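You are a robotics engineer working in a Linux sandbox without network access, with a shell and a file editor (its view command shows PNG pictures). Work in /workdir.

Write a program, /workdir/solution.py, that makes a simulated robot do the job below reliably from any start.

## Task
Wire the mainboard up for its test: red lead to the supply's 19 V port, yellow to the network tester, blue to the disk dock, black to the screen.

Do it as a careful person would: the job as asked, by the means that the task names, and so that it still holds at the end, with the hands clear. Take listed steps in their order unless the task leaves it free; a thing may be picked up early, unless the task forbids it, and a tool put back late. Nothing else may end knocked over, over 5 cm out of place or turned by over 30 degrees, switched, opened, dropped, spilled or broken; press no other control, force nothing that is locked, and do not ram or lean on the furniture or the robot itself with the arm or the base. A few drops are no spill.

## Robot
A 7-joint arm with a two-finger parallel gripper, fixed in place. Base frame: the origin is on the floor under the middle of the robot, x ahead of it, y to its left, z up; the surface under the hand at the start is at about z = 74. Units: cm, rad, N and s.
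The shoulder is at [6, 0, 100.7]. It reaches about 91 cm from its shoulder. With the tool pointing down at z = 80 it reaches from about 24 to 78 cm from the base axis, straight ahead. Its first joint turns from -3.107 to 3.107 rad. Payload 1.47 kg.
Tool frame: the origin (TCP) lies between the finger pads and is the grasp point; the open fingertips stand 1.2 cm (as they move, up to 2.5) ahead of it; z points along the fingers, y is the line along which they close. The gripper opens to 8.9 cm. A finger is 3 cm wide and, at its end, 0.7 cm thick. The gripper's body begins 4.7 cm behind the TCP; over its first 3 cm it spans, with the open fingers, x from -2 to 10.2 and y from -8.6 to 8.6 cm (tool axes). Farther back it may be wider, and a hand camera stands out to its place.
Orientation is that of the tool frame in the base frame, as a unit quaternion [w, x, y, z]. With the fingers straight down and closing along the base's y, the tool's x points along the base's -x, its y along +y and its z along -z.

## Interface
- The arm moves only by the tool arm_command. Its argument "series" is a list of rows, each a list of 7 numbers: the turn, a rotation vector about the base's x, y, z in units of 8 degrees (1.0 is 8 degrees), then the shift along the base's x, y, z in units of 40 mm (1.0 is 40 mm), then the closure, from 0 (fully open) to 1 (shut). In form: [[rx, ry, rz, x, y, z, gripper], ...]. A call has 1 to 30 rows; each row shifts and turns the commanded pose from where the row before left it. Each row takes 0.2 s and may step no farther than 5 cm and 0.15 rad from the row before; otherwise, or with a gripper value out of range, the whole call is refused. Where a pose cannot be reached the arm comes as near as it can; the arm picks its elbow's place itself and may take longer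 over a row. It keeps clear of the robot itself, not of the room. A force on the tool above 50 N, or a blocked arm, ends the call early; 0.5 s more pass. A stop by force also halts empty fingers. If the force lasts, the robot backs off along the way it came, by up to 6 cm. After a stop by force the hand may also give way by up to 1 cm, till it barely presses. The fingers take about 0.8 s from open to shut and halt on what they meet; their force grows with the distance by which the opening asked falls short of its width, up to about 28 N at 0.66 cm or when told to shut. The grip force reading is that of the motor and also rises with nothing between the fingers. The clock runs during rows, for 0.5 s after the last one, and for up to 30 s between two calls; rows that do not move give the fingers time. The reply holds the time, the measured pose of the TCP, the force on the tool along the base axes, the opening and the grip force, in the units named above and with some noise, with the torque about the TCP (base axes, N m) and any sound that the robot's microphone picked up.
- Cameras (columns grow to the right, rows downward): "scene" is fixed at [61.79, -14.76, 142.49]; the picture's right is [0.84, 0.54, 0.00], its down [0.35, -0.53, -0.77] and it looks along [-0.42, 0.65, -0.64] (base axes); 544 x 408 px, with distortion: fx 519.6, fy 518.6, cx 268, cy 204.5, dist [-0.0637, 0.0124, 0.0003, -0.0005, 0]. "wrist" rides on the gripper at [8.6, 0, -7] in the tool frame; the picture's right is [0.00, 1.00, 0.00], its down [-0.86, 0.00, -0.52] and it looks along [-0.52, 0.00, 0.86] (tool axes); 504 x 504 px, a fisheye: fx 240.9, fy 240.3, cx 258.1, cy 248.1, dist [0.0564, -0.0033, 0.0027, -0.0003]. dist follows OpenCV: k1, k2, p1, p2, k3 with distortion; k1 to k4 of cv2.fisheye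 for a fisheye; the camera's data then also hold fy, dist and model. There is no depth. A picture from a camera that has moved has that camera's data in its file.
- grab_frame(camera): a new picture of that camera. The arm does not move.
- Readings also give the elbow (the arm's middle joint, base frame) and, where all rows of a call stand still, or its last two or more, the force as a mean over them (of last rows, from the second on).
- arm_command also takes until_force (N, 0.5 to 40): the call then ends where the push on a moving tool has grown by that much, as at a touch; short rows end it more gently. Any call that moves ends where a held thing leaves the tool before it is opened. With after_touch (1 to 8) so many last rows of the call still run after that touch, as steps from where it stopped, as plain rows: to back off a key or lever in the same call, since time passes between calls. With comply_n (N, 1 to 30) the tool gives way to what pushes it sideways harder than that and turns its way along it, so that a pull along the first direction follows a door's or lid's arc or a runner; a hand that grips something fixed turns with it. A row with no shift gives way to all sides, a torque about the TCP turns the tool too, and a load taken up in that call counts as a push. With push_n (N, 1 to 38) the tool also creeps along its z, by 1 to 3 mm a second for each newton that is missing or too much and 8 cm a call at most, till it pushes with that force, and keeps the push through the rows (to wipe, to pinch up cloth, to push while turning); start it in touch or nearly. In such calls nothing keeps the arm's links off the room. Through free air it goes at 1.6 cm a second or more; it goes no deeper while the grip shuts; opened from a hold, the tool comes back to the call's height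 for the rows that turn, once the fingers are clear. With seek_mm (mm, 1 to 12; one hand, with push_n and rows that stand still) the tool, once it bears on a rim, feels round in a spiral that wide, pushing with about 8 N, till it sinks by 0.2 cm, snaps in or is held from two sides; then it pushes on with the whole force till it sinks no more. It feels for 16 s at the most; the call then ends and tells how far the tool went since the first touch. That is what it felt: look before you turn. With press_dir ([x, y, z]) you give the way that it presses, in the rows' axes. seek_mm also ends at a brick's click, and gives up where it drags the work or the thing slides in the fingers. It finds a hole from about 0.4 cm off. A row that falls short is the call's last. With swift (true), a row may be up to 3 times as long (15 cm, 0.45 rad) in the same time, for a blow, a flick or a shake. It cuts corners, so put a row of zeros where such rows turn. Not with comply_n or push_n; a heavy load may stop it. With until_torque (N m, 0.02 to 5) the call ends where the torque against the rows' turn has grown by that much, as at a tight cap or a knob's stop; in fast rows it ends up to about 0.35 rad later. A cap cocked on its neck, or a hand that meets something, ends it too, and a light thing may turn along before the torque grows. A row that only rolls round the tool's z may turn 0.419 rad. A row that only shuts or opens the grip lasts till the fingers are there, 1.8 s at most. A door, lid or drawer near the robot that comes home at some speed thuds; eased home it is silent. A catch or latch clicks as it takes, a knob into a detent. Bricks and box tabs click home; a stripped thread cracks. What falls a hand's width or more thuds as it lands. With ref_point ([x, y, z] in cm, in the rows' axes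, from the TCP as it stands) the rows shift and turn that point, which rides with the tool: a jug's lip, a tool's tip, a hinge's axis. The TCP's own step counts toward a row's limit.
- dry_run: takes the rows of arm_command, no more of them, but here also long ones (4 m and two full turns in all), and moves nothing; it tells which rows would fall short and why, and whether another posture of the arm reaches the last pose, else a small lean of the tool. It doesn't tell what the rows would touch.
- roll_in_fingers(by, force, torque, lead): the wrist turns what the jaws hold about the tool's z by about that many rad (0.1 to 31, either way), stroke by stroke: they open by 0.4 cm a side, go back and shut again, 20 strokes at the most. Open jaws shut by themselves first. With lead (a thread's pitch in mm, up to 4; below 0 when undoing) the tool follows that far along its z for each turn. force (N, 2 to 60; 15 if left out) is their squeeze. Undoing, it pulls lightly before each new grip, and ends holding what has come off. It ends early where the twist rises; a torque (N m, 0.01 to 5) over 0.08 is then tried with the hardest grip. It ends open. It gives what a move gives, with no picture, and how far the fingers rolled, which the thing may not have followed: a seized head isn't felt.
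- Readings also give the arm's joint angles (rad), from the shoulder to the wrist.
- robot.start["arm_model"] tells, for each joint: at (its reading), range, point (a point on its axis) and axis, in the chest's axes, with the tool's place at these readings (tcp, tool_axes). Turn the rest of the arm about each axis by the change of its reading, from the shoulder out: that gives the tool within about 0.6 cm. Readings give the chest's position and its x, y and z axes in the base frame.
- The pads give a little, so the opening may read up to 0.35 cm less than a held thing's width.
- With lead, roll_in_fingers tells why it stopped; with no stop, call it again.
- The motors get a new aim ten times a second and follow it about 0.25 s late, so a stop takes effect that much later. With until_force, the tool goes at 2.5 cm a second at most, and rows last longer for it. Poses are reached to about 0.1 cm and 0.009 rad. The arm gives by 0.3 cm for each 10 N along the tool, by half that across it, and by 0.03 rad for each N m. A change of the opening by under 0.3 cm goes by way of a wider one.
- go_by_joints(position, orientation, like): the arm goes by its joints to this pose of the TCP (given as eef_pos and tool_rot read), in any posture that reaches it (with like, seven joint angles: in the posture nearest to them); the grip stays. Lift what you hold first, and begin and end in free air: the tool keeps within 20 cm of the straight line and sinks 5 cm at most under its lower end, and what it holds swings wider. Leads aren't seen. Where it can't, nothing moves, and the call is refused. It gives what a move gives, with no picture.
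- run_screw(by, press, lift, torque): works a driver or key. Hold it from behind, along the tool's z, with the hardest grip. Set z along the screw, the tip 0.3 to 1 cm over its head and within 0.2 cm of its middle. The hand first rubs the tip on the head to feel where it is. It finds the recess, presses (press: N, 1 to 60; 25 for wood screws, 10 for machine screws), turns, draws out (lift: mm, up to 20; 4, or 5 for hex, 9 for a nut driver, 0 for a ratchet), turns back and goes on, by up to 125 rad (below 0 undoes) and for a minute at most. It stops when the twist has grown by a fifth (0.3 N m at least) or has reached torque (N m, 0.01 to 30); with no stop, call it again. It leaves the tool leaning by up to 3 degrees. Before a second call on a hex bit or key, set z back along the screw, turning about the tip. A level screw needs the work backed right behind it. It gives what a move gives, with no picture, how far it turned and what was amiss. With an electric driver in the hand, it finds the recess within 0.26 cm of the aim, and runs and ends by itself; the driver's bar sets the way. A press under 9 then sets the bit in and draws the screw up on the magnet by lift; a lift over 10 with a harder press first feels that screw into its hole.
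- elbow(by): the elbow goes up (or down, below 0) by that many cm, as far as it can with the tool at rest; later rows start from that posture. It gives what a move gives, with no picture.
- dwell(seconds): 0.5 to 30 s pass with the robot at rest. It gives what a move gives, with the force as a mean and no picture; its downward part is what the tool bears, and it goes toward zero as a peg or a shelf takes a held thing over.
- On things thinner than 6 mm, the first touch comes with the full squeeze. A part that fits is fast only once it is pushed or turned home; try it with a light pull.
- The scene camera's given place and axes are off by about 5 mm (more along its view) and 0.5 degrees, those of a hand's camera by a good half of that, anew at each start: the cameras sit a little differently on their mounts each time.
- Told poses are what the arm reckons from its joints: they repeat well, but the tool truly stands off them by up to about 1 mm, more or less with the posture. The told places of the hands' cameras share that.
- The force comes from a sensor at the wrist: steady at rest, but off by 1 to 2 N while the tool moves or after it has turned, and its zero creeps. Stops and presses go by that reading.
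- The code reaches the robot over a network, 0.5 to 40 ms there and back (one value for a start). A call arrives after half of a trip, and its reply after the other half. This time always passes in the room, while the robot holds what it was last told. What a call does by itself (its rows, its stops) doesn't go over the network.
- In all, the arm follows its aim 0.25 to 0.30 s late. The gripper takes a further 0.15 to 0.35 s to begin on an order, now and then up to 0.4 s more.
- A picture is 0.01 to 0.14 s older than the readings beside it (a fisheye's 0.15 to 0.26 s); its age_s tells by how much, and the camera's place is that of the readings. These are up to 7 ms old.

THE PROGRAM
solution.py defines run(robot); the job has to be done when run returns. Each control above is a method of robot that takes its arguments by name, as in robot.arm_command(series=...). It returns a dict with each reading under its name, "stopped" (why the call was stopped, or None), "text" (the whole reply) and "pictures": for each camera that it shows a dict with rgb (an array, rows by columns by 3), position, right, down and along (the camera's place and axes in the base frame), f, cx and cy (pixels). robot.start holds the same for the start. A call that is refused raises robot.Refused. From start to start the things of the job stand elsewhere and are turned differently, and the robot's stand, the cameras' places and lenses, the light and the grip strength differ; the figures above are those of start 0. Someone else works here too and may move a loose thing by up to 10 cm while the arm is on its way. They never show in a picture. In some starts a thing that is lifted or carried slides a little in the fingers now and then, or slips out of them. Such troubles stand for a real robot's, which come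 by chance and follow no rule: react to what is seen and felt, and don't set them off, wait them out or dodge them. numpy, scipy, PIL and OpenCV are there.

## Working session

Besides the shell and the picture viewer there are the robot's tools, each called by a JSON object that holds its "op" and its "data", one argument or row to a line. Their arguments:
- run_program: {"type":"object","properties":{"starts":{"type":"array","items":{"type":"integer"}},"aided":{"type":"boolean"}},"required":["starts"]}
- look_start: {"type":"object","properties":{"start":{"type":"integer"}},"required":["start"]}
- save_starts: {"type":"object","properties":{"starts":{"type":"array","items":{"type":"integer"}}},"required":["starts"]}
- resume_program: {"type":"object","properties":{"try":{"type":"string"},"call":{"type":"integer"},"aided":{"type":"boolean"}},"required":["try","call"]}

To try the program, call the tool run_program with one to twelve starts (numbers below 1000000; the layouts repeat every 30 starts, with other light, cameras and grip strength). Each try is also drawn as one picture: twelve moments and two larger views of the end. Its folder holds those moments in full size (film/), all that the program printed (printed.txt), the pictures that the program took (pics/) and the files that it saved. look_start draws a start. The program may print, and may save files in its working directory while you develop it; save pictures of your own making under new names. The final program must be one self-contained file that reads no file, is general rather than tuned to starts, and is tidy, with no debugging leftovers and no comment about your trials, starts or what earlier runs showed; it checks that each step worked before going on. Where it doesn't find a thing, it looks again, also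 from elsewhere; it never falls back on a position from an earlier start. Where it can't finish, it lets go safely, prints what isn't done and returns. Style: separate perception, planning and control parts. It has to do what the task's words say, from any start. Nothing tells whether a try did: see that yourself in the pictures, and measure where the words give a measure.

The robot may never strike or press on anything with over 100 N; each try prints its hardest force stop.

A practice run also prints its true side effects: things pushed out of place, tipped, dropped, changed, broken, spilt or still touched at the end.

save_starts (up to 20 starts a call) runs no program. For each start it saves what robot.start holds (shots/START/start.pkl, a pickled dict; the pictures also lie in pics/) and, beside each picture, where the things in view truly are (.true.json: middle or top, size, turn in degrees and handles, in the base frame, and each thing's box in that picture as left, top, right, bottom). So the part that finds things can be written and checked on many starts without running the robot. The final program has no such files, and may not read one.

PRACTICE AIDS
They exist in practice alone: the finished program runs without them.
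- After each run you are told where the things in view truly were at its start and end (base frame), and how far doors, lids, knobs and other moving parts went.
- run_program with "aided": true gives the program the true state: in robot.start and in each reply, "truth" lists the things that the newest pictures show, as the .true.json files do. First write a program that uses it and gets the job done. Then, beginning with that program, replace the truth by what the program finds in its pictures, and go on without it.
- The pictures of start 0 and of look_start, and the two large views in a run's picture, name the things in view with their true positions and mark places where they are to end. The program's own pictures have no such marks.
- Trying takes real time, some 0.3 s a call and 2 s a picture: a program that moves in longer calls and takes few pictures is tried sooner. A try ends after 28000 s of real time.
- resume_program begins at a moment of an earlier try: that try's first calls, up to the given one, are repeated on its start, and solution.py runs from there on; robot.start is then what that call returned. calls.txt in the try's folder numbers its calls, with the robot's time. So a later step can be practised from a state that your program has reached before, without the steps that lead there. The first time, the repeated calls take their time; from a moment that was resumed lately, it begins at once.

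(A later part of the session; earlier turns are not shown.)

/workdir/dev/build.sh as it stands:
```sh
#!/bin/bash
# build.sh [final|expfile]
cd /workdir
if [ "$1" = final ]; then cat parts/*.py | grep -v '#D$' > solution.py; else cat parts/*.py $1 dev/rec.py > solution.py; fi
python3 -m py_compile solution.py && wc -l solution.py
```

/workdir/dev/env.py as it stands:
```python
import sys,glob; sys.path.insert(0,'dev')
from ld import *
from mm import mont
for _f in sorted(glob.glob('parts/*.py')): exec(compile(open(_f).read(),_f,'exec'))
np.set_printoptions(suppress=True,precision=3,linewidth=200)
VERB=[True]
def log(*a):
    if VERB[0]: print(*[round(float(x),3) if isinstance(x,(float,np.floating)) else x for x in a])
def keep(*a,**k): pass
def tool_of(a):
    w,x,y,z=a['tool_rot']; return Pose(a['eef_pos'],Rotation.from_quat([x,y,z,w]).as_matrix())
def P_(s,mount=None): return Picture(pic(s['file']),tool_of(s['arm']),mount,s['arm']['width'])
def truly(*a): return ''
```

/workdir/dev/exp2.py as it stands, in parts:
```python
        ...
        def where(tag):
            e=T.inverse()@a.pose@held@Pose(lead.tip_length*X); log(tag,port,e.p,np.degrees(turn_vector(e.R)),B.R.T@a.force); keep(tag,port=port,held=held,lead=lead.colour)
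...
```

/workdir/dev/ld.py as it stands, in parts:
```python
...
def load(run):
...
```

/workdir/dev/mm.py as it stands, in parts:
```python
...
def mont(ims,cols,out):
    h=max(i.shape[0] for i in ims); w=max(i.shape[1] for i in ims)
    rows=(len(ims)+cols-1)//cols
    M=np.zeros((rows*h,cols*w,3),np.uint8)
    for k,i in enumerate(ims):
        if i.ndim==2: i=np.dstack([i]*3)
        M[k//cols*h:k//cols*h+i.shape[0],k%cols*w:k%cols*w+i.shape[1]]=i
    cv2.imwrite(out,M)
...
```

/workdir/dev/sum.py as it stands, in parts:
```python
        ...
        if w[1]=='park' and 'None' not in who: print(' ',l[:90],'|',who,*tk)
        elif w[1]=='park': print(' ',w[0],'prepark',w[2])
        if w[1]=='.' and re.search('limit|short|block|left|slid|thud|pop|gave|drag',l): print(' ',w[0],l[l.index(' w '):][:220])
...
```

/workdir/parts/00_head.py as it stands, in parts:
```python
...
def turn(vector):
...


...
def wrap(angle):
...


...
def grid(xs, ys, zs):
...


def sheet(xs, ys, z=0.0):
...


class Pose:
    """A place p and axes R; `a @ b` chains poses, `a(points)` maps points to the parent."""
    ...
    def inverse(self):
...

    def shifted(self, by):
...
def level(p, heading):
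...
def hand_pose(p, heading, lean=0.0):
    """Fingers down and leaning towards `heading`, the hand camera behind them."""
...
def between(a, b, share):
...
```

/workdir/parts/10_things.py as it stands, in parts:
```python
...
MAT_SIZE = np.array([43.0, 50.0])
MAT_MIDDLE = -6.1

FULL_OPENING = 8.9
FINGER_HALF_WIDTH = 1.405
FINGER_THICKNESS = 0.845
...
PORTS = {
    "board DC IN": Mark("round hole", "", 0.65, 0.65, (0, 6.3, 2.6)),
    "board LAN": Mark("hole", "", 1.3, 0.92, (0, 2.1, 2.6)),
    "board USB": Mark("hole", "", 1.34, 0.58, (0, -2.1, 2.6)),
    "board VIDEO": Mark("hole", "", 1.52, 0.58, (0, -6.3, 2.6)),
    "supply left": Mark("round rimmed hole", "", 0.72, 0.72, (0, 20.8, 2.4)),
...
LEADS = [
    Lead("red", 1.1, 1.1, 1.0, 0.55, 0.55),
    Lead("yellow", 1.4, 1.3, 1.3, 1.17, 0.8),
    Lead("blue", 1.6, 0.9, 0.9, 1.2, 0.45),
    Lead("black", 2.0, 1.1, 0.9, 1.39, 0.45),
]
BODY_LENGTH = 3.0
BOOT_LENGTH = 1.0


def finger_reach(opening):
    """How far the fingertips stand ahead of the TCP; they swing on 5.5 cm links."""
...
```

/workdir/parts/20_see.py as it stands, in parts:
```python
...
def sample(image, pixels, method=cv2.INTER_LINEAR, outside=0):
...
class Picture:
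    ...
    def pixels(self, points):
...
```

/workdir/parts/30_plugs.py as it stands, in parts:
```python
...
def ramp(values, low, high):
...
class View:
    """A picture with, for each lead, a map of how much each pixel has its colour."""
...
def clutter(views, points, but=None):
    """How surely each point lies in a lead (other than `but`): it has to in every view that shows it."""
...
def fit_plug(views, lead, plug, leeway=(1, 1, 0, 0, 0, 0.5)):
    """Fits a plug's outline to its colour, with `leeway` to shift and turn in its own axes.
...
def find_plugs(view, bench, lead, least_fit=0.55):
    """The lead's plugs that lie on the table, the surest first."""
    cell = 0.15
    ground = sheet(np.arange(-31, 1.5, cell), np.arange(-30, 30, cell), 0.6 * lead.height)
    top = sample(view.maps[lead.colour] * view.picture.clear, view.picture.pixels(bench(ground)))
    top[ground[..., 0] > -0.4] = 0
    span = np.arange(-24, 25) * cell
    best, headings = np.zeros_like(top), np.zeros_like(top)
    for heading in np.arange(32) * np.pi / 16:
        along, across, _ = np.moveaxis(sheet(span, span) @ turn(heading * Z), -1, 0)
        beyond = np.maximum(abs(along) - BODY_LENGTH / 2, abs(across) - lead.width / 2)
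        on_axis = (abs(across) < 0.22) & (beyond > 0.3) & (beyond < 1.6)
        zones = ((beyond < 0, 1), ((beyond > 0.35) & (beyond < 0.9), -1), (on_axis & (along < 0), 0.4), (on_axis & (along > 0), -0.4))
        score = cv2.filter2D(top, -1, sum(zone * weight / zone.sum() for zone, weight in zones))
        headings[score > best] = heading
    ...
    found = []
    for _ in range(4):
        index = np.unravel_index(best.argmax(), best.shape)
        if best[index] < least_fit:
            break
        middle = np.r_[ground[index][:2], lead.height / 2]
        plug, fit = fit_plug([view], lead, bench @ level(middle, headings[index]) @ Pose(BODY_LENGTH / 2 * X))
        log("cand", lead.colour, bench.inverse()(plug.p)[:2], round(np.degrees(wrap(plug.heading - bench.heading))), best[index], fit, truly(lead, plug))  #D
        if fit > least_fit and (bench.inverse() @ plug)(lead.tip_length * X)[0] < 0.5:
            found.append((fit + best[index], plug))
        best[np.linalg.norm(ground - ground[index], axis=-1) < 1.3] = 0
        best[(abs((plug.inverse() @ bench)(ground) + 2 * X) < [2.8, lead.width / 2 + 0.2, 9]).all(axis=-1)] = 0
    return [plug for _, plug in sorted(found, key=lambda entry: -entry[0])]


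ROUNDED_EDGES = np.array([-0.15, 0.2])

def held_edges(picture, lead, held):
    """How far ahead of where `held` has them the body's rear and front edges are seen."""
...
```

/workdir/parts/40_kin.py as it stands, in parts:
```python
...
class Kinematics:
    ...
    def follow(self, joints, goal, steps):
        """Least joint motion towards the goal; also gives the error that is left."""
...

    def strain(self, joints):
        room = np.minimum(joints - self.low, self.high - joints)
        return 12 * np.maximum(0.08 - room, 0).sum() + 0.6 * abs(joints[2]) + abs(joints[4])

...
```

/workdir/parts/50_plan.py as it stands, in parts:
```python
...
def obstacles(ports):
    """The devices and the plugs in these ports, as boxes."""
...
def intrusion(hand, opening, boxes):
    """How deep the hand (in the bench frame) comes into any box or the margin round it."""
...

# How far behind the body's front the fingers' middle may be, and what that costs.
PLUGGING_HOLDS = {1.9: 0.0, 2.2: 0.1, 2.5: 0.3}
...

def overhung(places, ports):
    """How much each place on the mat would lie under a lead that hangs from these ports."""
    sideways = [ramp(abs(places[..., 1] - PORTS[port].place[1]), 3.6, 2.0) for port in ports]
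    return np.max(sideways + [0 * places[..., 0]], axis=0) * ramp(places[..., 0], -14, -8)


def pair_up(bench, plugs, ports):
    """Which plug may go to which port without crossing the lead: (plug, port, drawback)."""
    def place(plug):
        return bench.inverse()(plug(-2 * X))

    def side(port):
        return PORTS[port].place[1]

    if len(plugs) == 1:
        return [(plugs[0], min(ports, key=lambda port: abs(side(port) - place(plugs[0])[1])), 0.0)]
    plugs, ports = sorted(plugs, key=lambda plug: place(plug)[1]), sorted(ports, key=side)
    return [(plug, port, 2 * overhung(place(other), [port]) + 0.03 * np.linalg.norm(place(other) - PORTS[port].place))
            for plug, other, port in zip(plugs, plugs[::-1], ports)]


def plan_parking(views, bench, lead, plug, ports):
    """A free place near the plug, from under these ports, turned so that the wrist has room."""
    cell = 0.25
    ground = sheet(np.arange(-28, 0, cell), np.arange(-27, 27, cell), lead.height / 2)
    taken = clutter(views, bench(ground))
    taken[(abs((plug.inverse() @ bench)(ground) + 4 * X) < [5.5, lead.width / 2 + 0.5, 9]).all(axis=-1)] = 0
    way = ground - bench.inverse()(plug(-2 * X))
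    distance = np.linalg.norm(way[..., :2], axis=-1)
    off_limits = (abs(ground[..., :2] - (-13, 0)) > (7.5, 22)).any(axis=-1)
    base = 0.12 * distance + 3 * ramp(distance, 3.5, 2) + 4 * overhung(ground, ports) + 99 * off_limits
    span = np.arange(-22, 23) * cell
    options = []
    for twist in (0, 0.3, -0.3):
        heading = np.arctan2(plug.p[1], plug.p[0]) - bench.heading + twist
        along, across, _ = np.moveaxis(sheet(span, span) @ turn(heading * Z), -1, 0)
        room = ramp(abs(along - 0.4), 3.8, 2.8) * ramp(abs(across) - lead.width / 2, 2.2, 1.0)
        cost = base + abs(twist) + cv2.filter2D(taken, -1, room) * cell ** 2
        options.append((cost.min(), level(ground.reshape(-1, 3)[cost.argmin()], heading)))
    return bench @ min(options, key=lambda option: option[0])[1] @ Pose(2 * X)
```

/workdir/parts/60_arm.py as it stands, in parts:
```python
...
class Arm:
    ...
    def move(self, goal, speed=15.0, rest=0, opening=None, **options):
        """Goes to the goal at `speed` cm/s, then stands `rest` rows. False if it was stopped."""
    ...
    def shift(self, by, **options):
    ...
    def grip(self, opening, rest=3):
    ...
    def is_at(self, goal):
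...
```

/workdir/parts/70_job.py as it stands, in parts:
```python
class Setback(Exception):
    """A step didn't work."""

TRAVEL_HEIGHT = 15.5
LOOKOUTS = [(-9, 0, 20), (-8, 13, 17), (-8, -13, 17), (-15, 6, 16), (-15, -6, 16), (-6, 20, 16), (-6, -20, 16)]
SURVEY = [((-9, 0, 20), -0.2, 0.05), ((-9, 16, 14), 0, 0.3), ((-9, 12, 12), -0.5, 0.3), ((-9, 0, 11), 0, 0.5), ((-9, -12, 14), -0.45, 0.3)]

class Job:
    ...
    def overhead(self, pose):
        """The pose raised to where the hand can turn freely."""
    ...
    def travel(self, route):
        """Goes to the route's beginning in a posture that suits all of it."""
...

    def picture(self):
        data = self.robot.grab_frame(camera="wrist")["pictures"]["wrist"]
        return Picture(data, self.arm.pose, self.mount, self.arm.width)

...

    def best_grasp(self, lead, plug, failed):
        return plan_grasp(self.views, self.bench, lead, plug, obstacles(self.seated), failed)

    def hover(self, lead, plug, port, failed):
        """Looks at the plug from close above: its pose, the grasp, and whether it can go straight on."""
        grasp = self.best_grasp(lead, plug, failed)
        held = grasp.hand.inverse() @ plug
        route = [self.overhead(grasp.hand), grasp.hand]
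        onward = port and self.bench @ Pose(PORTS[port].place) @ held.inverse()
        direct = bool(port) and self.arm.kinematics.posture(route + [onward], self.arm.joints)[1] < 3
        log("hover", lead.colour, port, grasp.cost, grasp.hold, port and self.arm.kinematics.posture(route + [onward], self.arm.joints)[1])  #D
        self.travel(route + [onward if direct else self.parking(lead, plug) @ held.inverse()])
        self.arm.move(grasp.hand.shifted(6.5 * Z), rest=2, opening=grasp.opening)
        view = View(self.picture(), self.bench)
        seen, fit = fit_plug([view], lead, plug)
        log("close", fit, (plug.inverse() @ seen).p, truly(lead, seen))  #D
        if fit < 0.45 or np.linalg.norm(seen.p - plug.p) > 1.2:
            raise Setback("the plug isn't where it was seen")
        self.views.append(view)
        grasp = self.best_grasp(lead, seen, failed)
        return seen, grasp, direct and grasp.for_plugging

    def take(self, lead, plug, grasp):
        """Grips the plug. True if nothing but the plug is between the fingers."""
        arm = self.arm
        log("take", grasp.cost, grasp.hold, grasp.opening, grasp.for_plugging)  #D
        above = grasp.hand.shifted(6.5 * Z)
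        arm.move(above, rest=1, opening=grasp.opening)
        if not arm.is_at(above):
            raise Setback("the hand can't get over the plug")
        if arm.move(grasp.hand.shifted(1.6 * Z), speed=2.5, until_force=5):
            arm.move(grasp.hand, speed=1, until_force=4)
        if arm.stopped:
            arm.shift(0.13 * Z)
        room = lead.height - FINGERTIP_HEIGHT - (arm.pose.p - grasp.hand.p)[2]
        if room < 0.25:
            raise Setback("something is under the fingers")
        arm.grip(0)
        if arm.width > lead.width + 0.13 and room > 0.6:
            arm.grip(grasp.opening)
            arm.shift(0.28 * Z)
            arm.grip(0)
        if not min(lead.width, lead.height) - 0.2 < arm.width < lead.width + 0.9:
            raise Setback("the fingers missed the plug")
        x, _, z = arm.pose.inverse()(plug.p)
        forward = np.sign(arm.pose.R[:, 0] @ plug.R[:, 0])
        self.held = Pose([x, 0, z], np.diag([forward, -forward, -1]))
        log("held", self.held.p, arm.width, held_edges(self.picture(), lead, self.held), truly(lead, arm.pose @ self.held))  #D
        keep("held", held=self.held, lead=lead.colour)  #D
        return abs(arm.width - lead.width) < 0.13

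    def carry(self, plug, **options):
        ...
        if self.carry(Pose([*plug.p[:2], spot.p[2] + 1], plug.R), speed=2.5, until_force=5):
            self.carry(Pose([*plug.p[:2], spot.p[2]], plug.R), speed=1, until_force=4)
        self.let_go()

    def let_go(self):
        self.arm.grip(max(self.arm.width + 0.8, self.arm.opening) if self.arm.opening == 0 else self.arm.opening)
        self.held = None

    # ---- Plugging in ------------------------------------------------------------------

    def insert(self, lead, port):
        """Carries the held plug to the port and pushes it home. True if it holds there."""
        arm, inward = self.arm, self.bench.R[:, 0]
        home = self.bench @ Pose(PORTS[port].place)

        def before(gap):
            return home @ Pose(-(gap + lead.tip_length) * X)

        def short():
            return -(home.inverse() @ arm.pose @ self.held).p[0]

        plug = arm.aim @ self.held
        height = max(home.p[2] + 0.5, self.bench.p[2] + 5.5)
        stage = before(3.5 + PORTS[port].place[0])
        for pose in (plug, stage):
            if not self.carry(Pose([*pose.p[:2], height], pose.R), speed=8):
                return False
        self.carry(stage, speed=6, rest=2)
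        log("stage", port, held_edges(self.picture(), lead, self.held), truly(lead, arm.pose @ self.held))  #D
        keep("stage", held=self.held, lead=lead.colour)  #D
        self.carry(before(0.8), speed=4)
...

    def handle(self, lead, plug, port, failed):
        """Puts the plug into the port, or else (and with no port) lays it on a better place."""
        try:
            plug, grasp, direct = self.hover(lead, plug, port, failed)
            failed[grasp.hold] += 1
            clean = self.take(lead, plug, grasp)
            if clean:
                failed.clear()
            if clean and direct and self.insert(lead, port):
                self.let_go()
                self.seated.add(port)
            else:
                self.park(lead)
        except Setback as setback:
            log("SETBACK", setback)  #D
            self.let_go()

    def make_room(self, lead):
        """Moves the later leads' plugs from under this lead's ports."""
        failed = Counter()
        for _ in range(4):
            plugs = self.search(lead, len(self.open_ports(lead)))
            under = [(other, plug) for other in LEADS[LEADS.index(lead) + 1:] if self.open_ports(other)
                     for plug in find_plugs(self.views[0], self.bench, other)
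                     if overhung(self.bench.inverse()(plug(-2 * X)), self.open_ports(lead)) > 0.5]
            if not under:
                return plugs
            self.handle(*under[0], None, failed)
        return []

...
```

View /workdir/v/a.png

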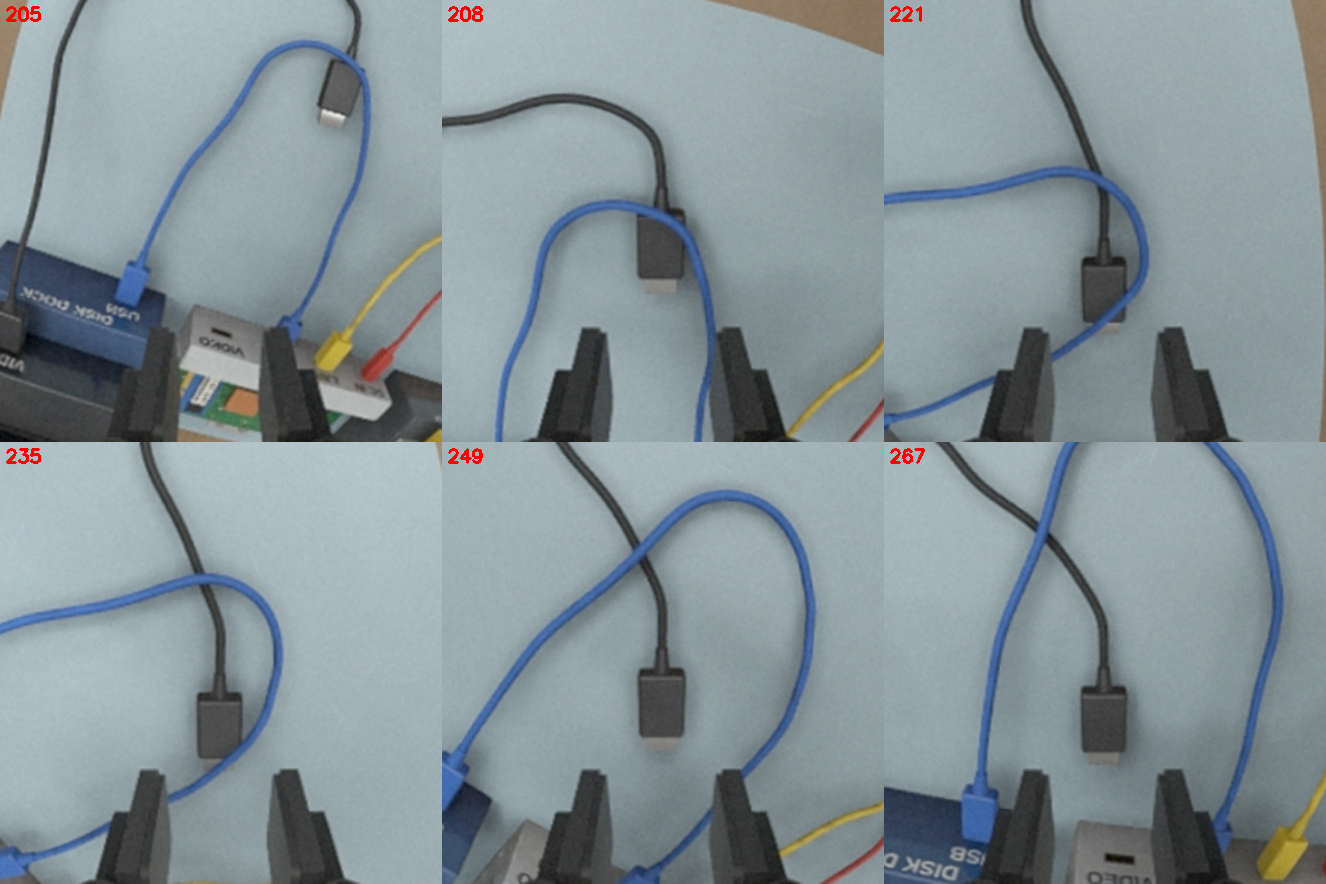

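```bash
cd /workdir && grep -E "^\[(8[0-9]|9[0-5])\] (hover|held)" runs/008_start4/log.txt; python3 - <<'E'
s=open('parts/30_plugs.py').read()
s=s.replace('''    top[ground[..., 0] > -0.4] = 0
''','''    top[(ground[..., 0] > -0.4) | (ground[..., 0] < TABLE_EDGE)] = 0
''')
s=s.replace('''        if fit > least_fit and (bench.inverse() @ plug)(lead.tip_length * X)[0] < 0.5:
''','''        rear, tip = (bench.inverse() @ plug)([-2 * X, lead.tip_length * X])[:, 0]
        new = all(np.linalg.norm(other(-1.5 * X) - plug(-1.5 * X)) > 0.8 for _, other in found)
        if fit > least_fit and new and rear > TABLE_EDGE and tip < 0.5:
''')
s=s.replace('''ROUNDED_EDGES =''','''def trace_cable(view, lead, plug, length=10):
    """Poses along the cable, one for each cm from the boot's end on, with x towards the plug."""
    colour = view.maps[lead.colour] * view.picture.clear
    bends = np.radians(np.arange(-39, 40, 3))
    ahead = grid(-np.linspace(0.4, 1.6, 9), [-0.1, 0, 0.1], 0)
    poses, missing = [plug @ Pose([-BODY_LENGTH - BOOT_LENGTH, 0, 0.4 - lead.height / 2])], 0
    while len(poses) <= length and missing < 2:
        ways = [poses[-1] @ level((0, 0, 0), bend) for bend in bends]
        seen = sample(colour, view.picture.pixels([way(ahead) for way in ways])).mean(axis=1)
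        poses.append(ways[np.argmax(seen - 0.3 * bends ** 2)] @ Pose(-X))
        missing = missing + 1 if seen.max() < 0.3 else 0
    return poses[:len(poses) - missing]


ROUNDED_EDGES =''',1)
open('parts/30_plugs.py','w').write(s)

s=open('parts/10_things.py').read()
s=s.replace("MAT_MIDDLE = -6.1\n","MAT_MIDDLE = -6.1\nTABLE_EDGE = -29.7\n").replace("BOOT_LENGTH = 1.0\n","BOOT_LENGTH = 1.0\nCABLE_WIDTH = 0.36\n")
open('parts/10_things.py','w').write(s)

s=open('parts/40_kin.py').read()
a=s.index('    def strain')
s=s[:a]+'''    def track(self, joints, route):
        track = [joints]
        for a, b in zip(route, route[1:]):
            for share in (1 / 3, 2 / 3, 1):
                track.append(self.follow(track[-1], between(a, b, share), 3)[0])
        return np.array(track)

    def strain(self, track):
        """How near a track comes to the joints' stops, and how far it swings the elbow."""
        room = np.minimum(track - self.low, self.high - track)
        strains = 12 * np.maximum(0.08 - room, 0).sum(axis=1) + 0.6 * abs(track[:, 2]) + abs(track[:, 4])
        return strains.max() + 0.3 * strains[-1]

    def posture(self, route, now):
        """The joints at route[0] from which the whole route is easiest, and their strain."""
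        reach = route[0].p - self.points[0]
        bearing = np.arctan2(reach[1], reach[0])
        roll = wrap(bearing - route[0].heading)
        options = []
        for swing in (0, 0.3, -0.3, 0.6, -0.6, 0.9, -0.9, 1.2, -1.2):
            seed = np.array([bearing + swing, 0.3 + 0.4 * abs(swing), -swing, 2.0, 0, 0.8, roll])
            first, error = self.follow(seed, route[0], 20)
            track = self.track(first, route)
            for lap in (0, 2 * np.pi, -2 * np.pi):
                lapped = track + np.r_[np.zeros(6), lap]
                options.append((self.strain(lapped) + 50 * error + 0.05 * abs(lapped[0, 6] - now[6]), lapped[0]))
        strain, joints = min(options, key=lambda option: option[0])
        return np.clip(joints, self.low, self.high), strain


'''
open('parts/40_kin.py','w').write(s)

s=open('parts/50_plan.py').read()
a=s.index('# How far behind'); b=s.index('def pair_up')
s=s[:a]+'''def overhung(places, ports):
    """How much each place on the mat would lie under a lead that hangs from these ports."""
    sideways = [ramp(abs(places[..., 1] - PORTS[port].place[1]), 3.6, 2.0) for port in ports]
    return np.max(sideways + [0 * places[..., 0]], axis=0) * ramp(places[..., 0], -14, -8)


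def hindrance(views, bench, lead, plug, cable, seated):
    """A function that tells, per square cm, how bad it is to put a finger down on given places."""
    cell, corner = 0.1, np.array([-17.0, -12.0])
    ground = sheet(np.arange(corner[0], 5, cell), np.arange(corner[1], 12, cell))
    along, aside = ground[..., 0], abs(ground[..., 1])

    def cells(places):
        return ((plug.inverse()(places)[..., :2] - corner) / cell)[..., ::-1]

    half_width = np.select([along > lead.tip_length, along > 0.3, along > -BODY_LENGTH - 0.3, along > -BODY_LENGTH - BOOT_LENGTH],
                           [-1, lead.tip_width / 2, lead.width / 2, 0.35], -1)
    own = (aside < half_width + 0.2).astype(np.uint8)
    cv2.polylines(own, [cells([pose.p for pose in cable]).round().astype(np.int32)], False, 1, 9)
    around = clutter(views, plug(ground + (0.4 - lead.height / 2) * Z)) * (1 - own)
    bulky = cv2.morphologyEx(around, cv2.MORPH_OPEN, cv2.getStructuringElement(cv2.MORPH_ELLIPSE, (9, 9)))
    raised = clutter(views[-1:], plug(ground + (lead.height / 2 + 0.1) * Z), but=lead)
    across = cv2.morphologyEx(raised * (aside < half_width - 0.05), cv2.MORPH_OPEN, np.ones((2, 2))) > 0.5
    from_crossing = cv2.distanceTransform((~across).astype(np.uint8), cv2.DIST_L2, 3) * cell
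    hanging = clutter(views[-1:], plug(ground + 1.4 * Z), but=lead) * overhung((bench.inverse() @ plug)(ground), seated)
    chart = 0.3 * around + 4 * bulky + 4 * raised * ramp(from_crossing, 4.5, 2.5) + 0.2 * raised + 1.5 * hanging
    keep("chart", chart=(100 * chart).clip(0, 255).astype("u1"))  #D
    return lambda places: sample(chart, cells(places))


# How far behind the body's front the fingers' middle may be, and what that costs.
PLUGGING_HOLDS = {1.9: 0.0, 2.2: 0.1, 2.5: 0.3}
SHIFTING_HOLDS = {3.1: 1.3, 3.6: 1.5, 1.1: 1.2, 0.3: 1.3, -0.4: 1.5}
FINGERTIP_HEIGHT = 0.2
Grasp = namedtuple("Grasp", "cost hand opening hold for_plugging by_cable")


def plan_grasp(views, bench, lead, plug, seated, failed):
    """The best way to take a plug; where it can't be held for plugging, a way to shift it."""
    cable = trace_cable(views[-1], lead, plug)
    hindrance_at, boxes = hindrance(views, bench, lead, plug, cable, seated), obstacles(seated)
    holds = [(back, cost + tight, plug @ Pose([-back, 0, FINGERTIP_HEIGHT - lead.height / 2]), lead.width + 1.1 - 2 * tight, False)
             for back, cost in {**PLUGGING_HOLDS, **SHIFTING_HOLDS}.items() for tight in (0, 0.25)]
    for step in np.arange(0.5, len(cable) - 2, 0.5):
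        ends = [between(cable[int(at)], cable[int(at) + 1], at % 1).p for at in (max(step - 1, 0), step + 1)]
        middle = between(cable[int(step)], cable[int(step) + 1], step % 1).p
        heading = np.arctan2(*(ends[0] - ends[1])[1::-1])
        holds.append((BODY_LENGTH + BOOT_LENGTH + step, 1.6 + 0.1 * step, level(middle - 0.35 * Z, heading), 1.4, True))
    options = []
    for hold, cost, place, opening, by_cable in holds:
        half = np.array([FINGER_HALF_WIDTH, opening / 2 + FINGER_THICKNESS]) + 0.15
        footprint = place(sheet(*np.linspace(-half, half, 30).T))
        cost += hindrance_at(footprint).mean() * 4 * half.prod() * (3 if by_cable else 1)
        cost += 1.2 * sum(count for other, count in failed.items() if abs(other - hold) < 0.65)
        for reverse in (False, True):
            hand = hand_pose(place.p + finger_reach(opening) * Z, place.heading + np.pi * reverse)
            total = cost + 20 * intrusion(bench.inverse() @ hand, opening, boxes) + 2.2 * reverse
            options.append(Grasp(total, hand, opening, hold, hold in PLUGGING_HOLDS and not reverse, by_cable))
    return min(options, key=lambda grasp: grasp.cost)


'''+s[b:]
a=s.index('def plan_parking')
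s=s[:a]+'''def plan_parking(views, bench, lead, plug, grasp, ports):
    """A free place near the plug, from under these ports, turned so that the wrist has room."""
    cell, start = 0.25, bench.inverse() @ plug @ Pose(-2 * X)
    ground = sheet(np.arange(-29, 0, cell), np.arange(-27, 27, cell), lead.height / 2)
    itself = (abs(start.inverse()(ground) + 2 * X) < [5.5, lead.width / 2 + 0.5, 9]).all(axis=-1)
    taken = np.where(itself, clutter(views, bench(ground), but=lead), clutter(views, bench(ground)))
    way = (ground - start.p)[..., :2]
    distance = np.linalg.norm(way, axis=-1)
    outside = np.maximum(abs(ground[..., :2] - (-12, 0)) - (6.5, 21), 0).max(axis=-1)
    base = 0.12 * distance + 3 * ramp(distance, 3.5, 2) + 4 * overhung(ground, ports) + 0.15 * outside ** 2 + 9 * (ground[..., 0] > -5)
    headings = [np.arctan2(plug.p[1], plug.p[0]) - bench.heading + twist for twist in (0, 0.3, -0.3)]
    if grasp.by_cable:
        base += 0.4 * ramp(grasp.hold, 4.5, 8) * (distance + way @ start.R[:2, 0])
        headings = [start.heading]
    span = np.arange(-22, 23) * cell
    options = []
    for heading in headings:
        along, across, _ = np.moveaxis(sheet(span, span) @ turn(heading * Z), -1, 0)
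        room = ramp(abs(along - 0.4), 3.8, 2.8) * ramp(abs(across) - lead.width / 2, 2.2, 1.0)
        cost = base + abs(heading - headings[0]) + cv2.filter2D(taken, -1, room) * cell ** 2
        options.append((cost.min(), level(ground.reshape(-1, 3)[cost.argmin()], heading)))
    return bench @ min(options, key=lambda option: option[0])[1] @ Pose(2 * X)


'''
open('parts/50_plan.py','w').write(s)

s=open('parts/70_job.py').read()
a=s.index('    def best_grasp'); b=s.index('    # ---- Plugging in')
s=s[:a]+'''    def best_grasp(self, lead, plug, failed):
        return plan_grasp(self.views, self.bench, lead, plug, self.seated, failed)

    def plan_move(self, lead, plug, port, failed):
        """The grasp, and the free place for the plug if it can't go straight to the port."""
        grasp = self.best_grasp(lead, plug, failed)
        hand = plug.inverse() @ grasp.hand
        route = [grasp.hand.shifted(HOVER * Z), grasp.hand]
        if port and grasp.for_plugging:
            direct = route + [self.bench @ Pose(PORTS[port].place) @ hand]
            if self.arm.kinematics.posture(direct, self.arm.joints)[1] < 3.2:
                return grasp, None, direct
        earlier = [port for other in LEADS[:LEADS.index(lead)] for port in self.ports[other.colour]]
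        spot = plan_parking(self.views, self.bench, lead, plug, grasp, self.seated.union(earlier))
        return grasp, spot, route + [spot @ hand]

    def look_closely(self, lead, plug, grasp, route):
        """Makes sure of the plug's pose from close above it."""
        reverse = grasp.hand.R[:, 0] @ plug.R[:, 0] > 0
        self.approach([hand_pose(plug([-1.9, 0, 2.2 + HOVER]), plug.heading + np.pi * reverse)] + route, grasp.opening)
        self.views.append(View(self.picture(), self.bench))
        seen, fit = fit_plug(self.views[-1:], lead, plug)
        log("close", fit, (plug.inverse() @ seen).p, truly(lead, seen))  #D
        if fit < 0.45 or np.linalg.norm(seen.p - plug.p) > 1.2:
            raise Setback("the plug isn't where it was seen")
        return seen

    def lower(self, hand):
        """Lowers the hand gently; gives how far above the goal something stopped it."""
        arm = self.arm
        if arm.aim.p[2] < hand.p[2] + 2 or arm.move(hand.shifted(1.6 * Z), speed=2.5, until_force=4):
            arm.move(hand, speed=0.8, until_force=3)
        return arm.pose.p[2] - hand.p[2] if arm.stopped else 0.0

    def take_cable(self, plug, grasp):
        if self.lower(grasp.hand) > 0.3:
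            raise Setback("something is under the fingers")
        self.arm.grip(0)
        log("cable", self.arm.width, self.picture() and "")  #D
        if self.arm.width < 0.1:
            raise Setback("the fingers missed the cable")
        self.held = self.arm.pose.inverse() @ plug

    def take_plug(self, lead, plug, grasp):
        """Grips the plug, but only once it is sure that nothing else is between the fingers."""
        arm = self.arm
        room = lead.height - FINGERTIP_HEIGHT - self.lower(grasp.hand)
        for lift in (0.13 * bool(arm.stopped), 0.28):
            room -= lift
            if room < 0.28:
                raise Setback("something is in the fingers' way")
            if lift:
                arm.shift(lift * Z)
            arm.grip(lead.width + 0.05, rest=2)
            if arm.width < lead.width + 0.2 and not arm.stopped:
                break
            arm.grip(grasp.opening, rest=2)
        else:
            raise Setback("something else is between the fingers")
        arm.grip(lead.width - 0.8)
        if abs(arm.width - lead.width) > 0.2:
            raise Setback("the fingers missed the plug")
        x, _, z = arm.pose.inverse()(plug.p)
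        forward = np.sign(arm.pose.R[:, 0] @ plug.R[:, 0])
        self.held = Pose([x, 0, z], np.diag([forward, -forward, -1]))

    def carry(self, plug, **options):
        """Brings the held plug to this pose and makes sure that it is still held."""
        width = self.arm.width
        arrived = self.arm.move(plug @ self.held.inverse(), **options)
        if self.arm.width < width - 0.45:
            raise Setback("the plug slipped out of the fingers")
        return arrived

    def park(self, spot, lift=1.6):
        """Lays the held plug down on a free place, without tugging at the other leads."""
        plug = self.arm.aim @ self.held
        log("park", "", self.bench.inverse()(plug.p), self.bench.inverse()(spot.p))  #D
        height = max(plug.p[2], spot.p[2] + lift)
        for pose in (plug, spot):
            self.carry(Pose([*pose.p[:2], height], pose.R), speed=2.5, until_force=5)
        self.lower(self.arm.aim.shifted((spot.p - (self.arm.aim @ self.held).p) * Z))

    def let_go(self):
        if self.arm.opening < self.arm.width - 0.1 or self.arm.width < 1.3:
            self.arm.grip(max(self.arm.width + 0.8, 1.4))
        self.held = None

'''+s[b:]
a=s.index('    def handle'); b=s.index('    def make_room')
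s=s[:a]+'''    def handle(self, lead, plug, port, failed):
        """Puts the plug into the port, or else (and with no port) lays it on a better place."""
        try:
            grasp, _, route = self.plan_move(lead, plug, port, failed)
            log("hover", lead.colour, port, grasp.cost, grasp.hold)  #D
            plug = self.look_closely(lead, plug, grasp, route)
            grasp, spot, route = self.plan_move(lead, plug, port, failed)
            log("take", grasp.cost, grasp.hold, grasp.opening, spot is None)  #D
            failed[grasp.hold] += 1
            self.approach(route, grasp.opening)
            if grasp.by_cable:
                self.take_cable(plug, grasp)
                self.park(spot, lift=0.7)
                return
            self.take_plug(lead, plug, grasp)
            failed.clear()
            if spot:
                self.park(spot)
            elif self.insert(lead, port):
                self.seated.add(port)
            else:
                self.park(plan_parking(self.views, self.bench, lead, self.arm.aim @ self.held, grasp, self.seated))
        except Setback as setback:
            log("SETBACK", setback)  #D
        finally:
            self.let_go()

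'''+s[b:]
s=s.replace('''        plug = arm.aim @ self.held
        height = max(home''','''        log("held", self.held.p, arm.width, held_edges(self.picture(), lead, self.held), truly(lead, arm.pose @ self.held))  #D
        keep("held", held=self.held, lead=lead.colour)  #D
        plug = arm.aim @ self.held
        height = max(home''')
s=s.replace('''    def picture(self):''','''    def approach(self, route, opening):
        """Goes to the route's beginning, by way of another posture if this one doesn't suit it."""
        arm, kinematics = self.arm, self.arm.kinematics
        strain = kinematics.strain(kinematics.track(arm.joints, [arm.aim] + route))
        if strain > 1 and strain > kinematics.posture(route, arm.joints)[1] + 0.4:
            self.travel([self.overhead(route[0])] + route)
        arm.move(route[0], rest=2, opening=opening)
        if not arm.is_at(route[0]):
            raise Setback("the hand can't get over the plug")

    def picture(self):''').replace("TRAVEL_HEIGHT = 15.5\n","TRAVEL_HEIGHT = 15.5\nHOVER = 8.0\n")
open('parts/70_job.py','w').write(s)
E
cat > dev/t6.py <<'E'
exec(open('dev/env.py').read())
VERB[0]=False
CH=[]
def keep(tag,**k):
    if tag=='chart': CH.append(k['chart'])
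def show(run,i,j,lead,seated):
    st,rec,notes,sh=load('runs/'+run); B,m=[Pose(*notes[0][2][k]) for k in 'Bm']
    vs=[View(P_(sh[k],m),B) for k in (i,j)]
    ps=find_plugs(vs[0],B,lead); p=min(ps,key=lambda p:np.linalg.norm(p.p-vs[1].picture.tool.p)); p,f=fit_plug(vs[1:],lead,p)
    g=plan_grasp(vs,B,lead,p,seated,Counter()); s=plan_parking(vs,B,lead,p,g,seated); print(j,f,round(g.cost,2),g[2:])
    P=vs[1].picture; im=cv2.resize(P.rgb[:,:,::-1].astype('u1'),None,fx=2,fy=2,interpolation=cv2.INTER_CUBIC)
    def poly(pts,c,closed=True): cv2.polylines(im,[(2*P.pixels(pts)+.5).astype(np.int32)],closed,c,1)
    for sd in (1,-1): poly(g.hand([(x,sd*(g.opening/2+y),2.49) for x,y in ((-1.4,0),(1.4,0),(1.4,.85),(-1.4,.85))]),(0,255,0))
    poly([c.p for c in trace_cable(vs[1],lead,p)],(255,255,255),False)
    poly(s([(0,-.7,0),(1,0,0),(0,.7,0),(-3,.7,0),(-3,-.7,0)]),(255,0,255))
    im=im[180:640,290:750].copy(); c=CH[-1][90:,70:170]; im[:c.shape[0],:c.shape[1]]=c[...,None]; return im
if __name__=='__main__':
    S=set(PORTS)-{'board VIDEO','supply right'}
    mont([show('008_start0',i,i+3,LEADS[3],S) for i in (205,218,232,246)]+[show('008_start1',i,i+3,LEADS[3],S) for i in (201,214)],3,'v/a.png')
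E
sed -i "s/elif w\[1\]=='park': print(' ',w\[0\],'prepark',w\[2\])/elif w[1]=='park': print(' ',w[0],'prepark',who.split()[0],*tk)/" dev/sum.py
grep hover runs/008_start1/log.txt | tail -4; dev/build.sh; python3 dev/t6.py
```

```text
[87] hover yellow tester LAN 0.061 1.9 3.237
[95] held [-1.905  0.     2.065] 1.44 [0.12 0.05] true: d[0.06 0.02 0.01] yaw -0 tilt 88 h 1.4
[177] hover black screen VIDEO 0.0 1.9 0.04
[201] hover black board VIDEO 2.024 -0.4 0.811
[214] hover black board VIDEO 1.607 0.3 0.889
[232] hover black board VIDEO 0.0 1.9 0.752
1157 solution.py
208 0.9163707852826096 1.8 (1.4, np.float64(6.0), False, True)
221 0.9207664902845423 2.15 (1.4, np.float64(9.5), False, True)
235 0.9401776607513457 1.65 (1.4, np.float64(4.5), False, True)
249 0.9654262509811676 0.0 (3.1, 1.9, True, False)
204 0.9224406146567605 1.7 (1.4, np.float64(5.0), False, True)
217 0.9037394008399589 1.5 (3.1, -0.4, False, False)
```

View /workdir/v/a.png

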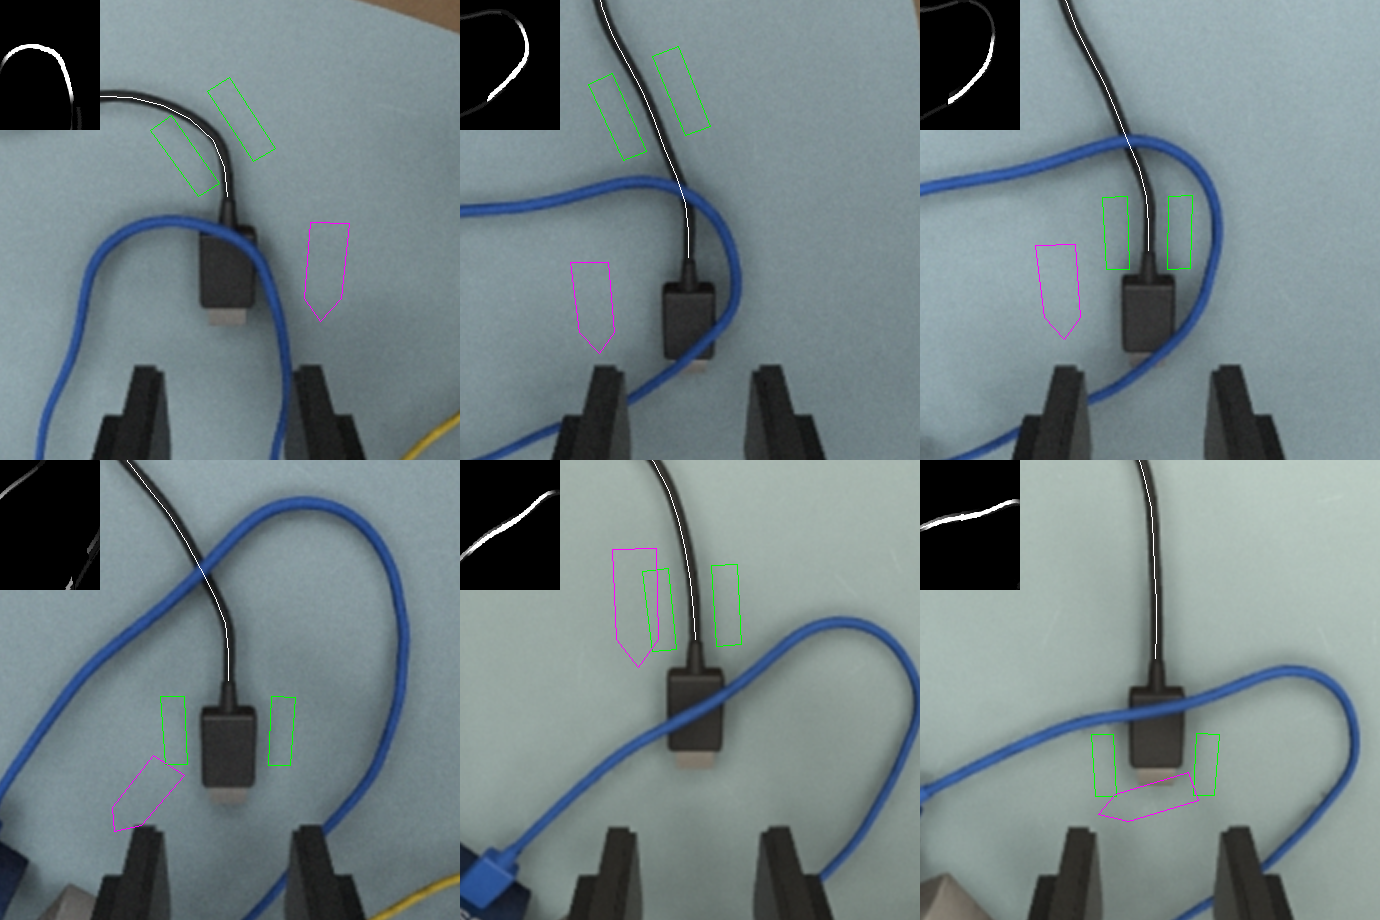

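```bash
cd /workdir && sed -i 's/0.3: 1.3, -0.4: 1.5}/0.3: 1.5, -0.4: 2.0}/' parts/50_plan.py && dev/build.sh && mkdir -p bak && cp -r parts bak/p009
```

```text
1157 solution.py
```

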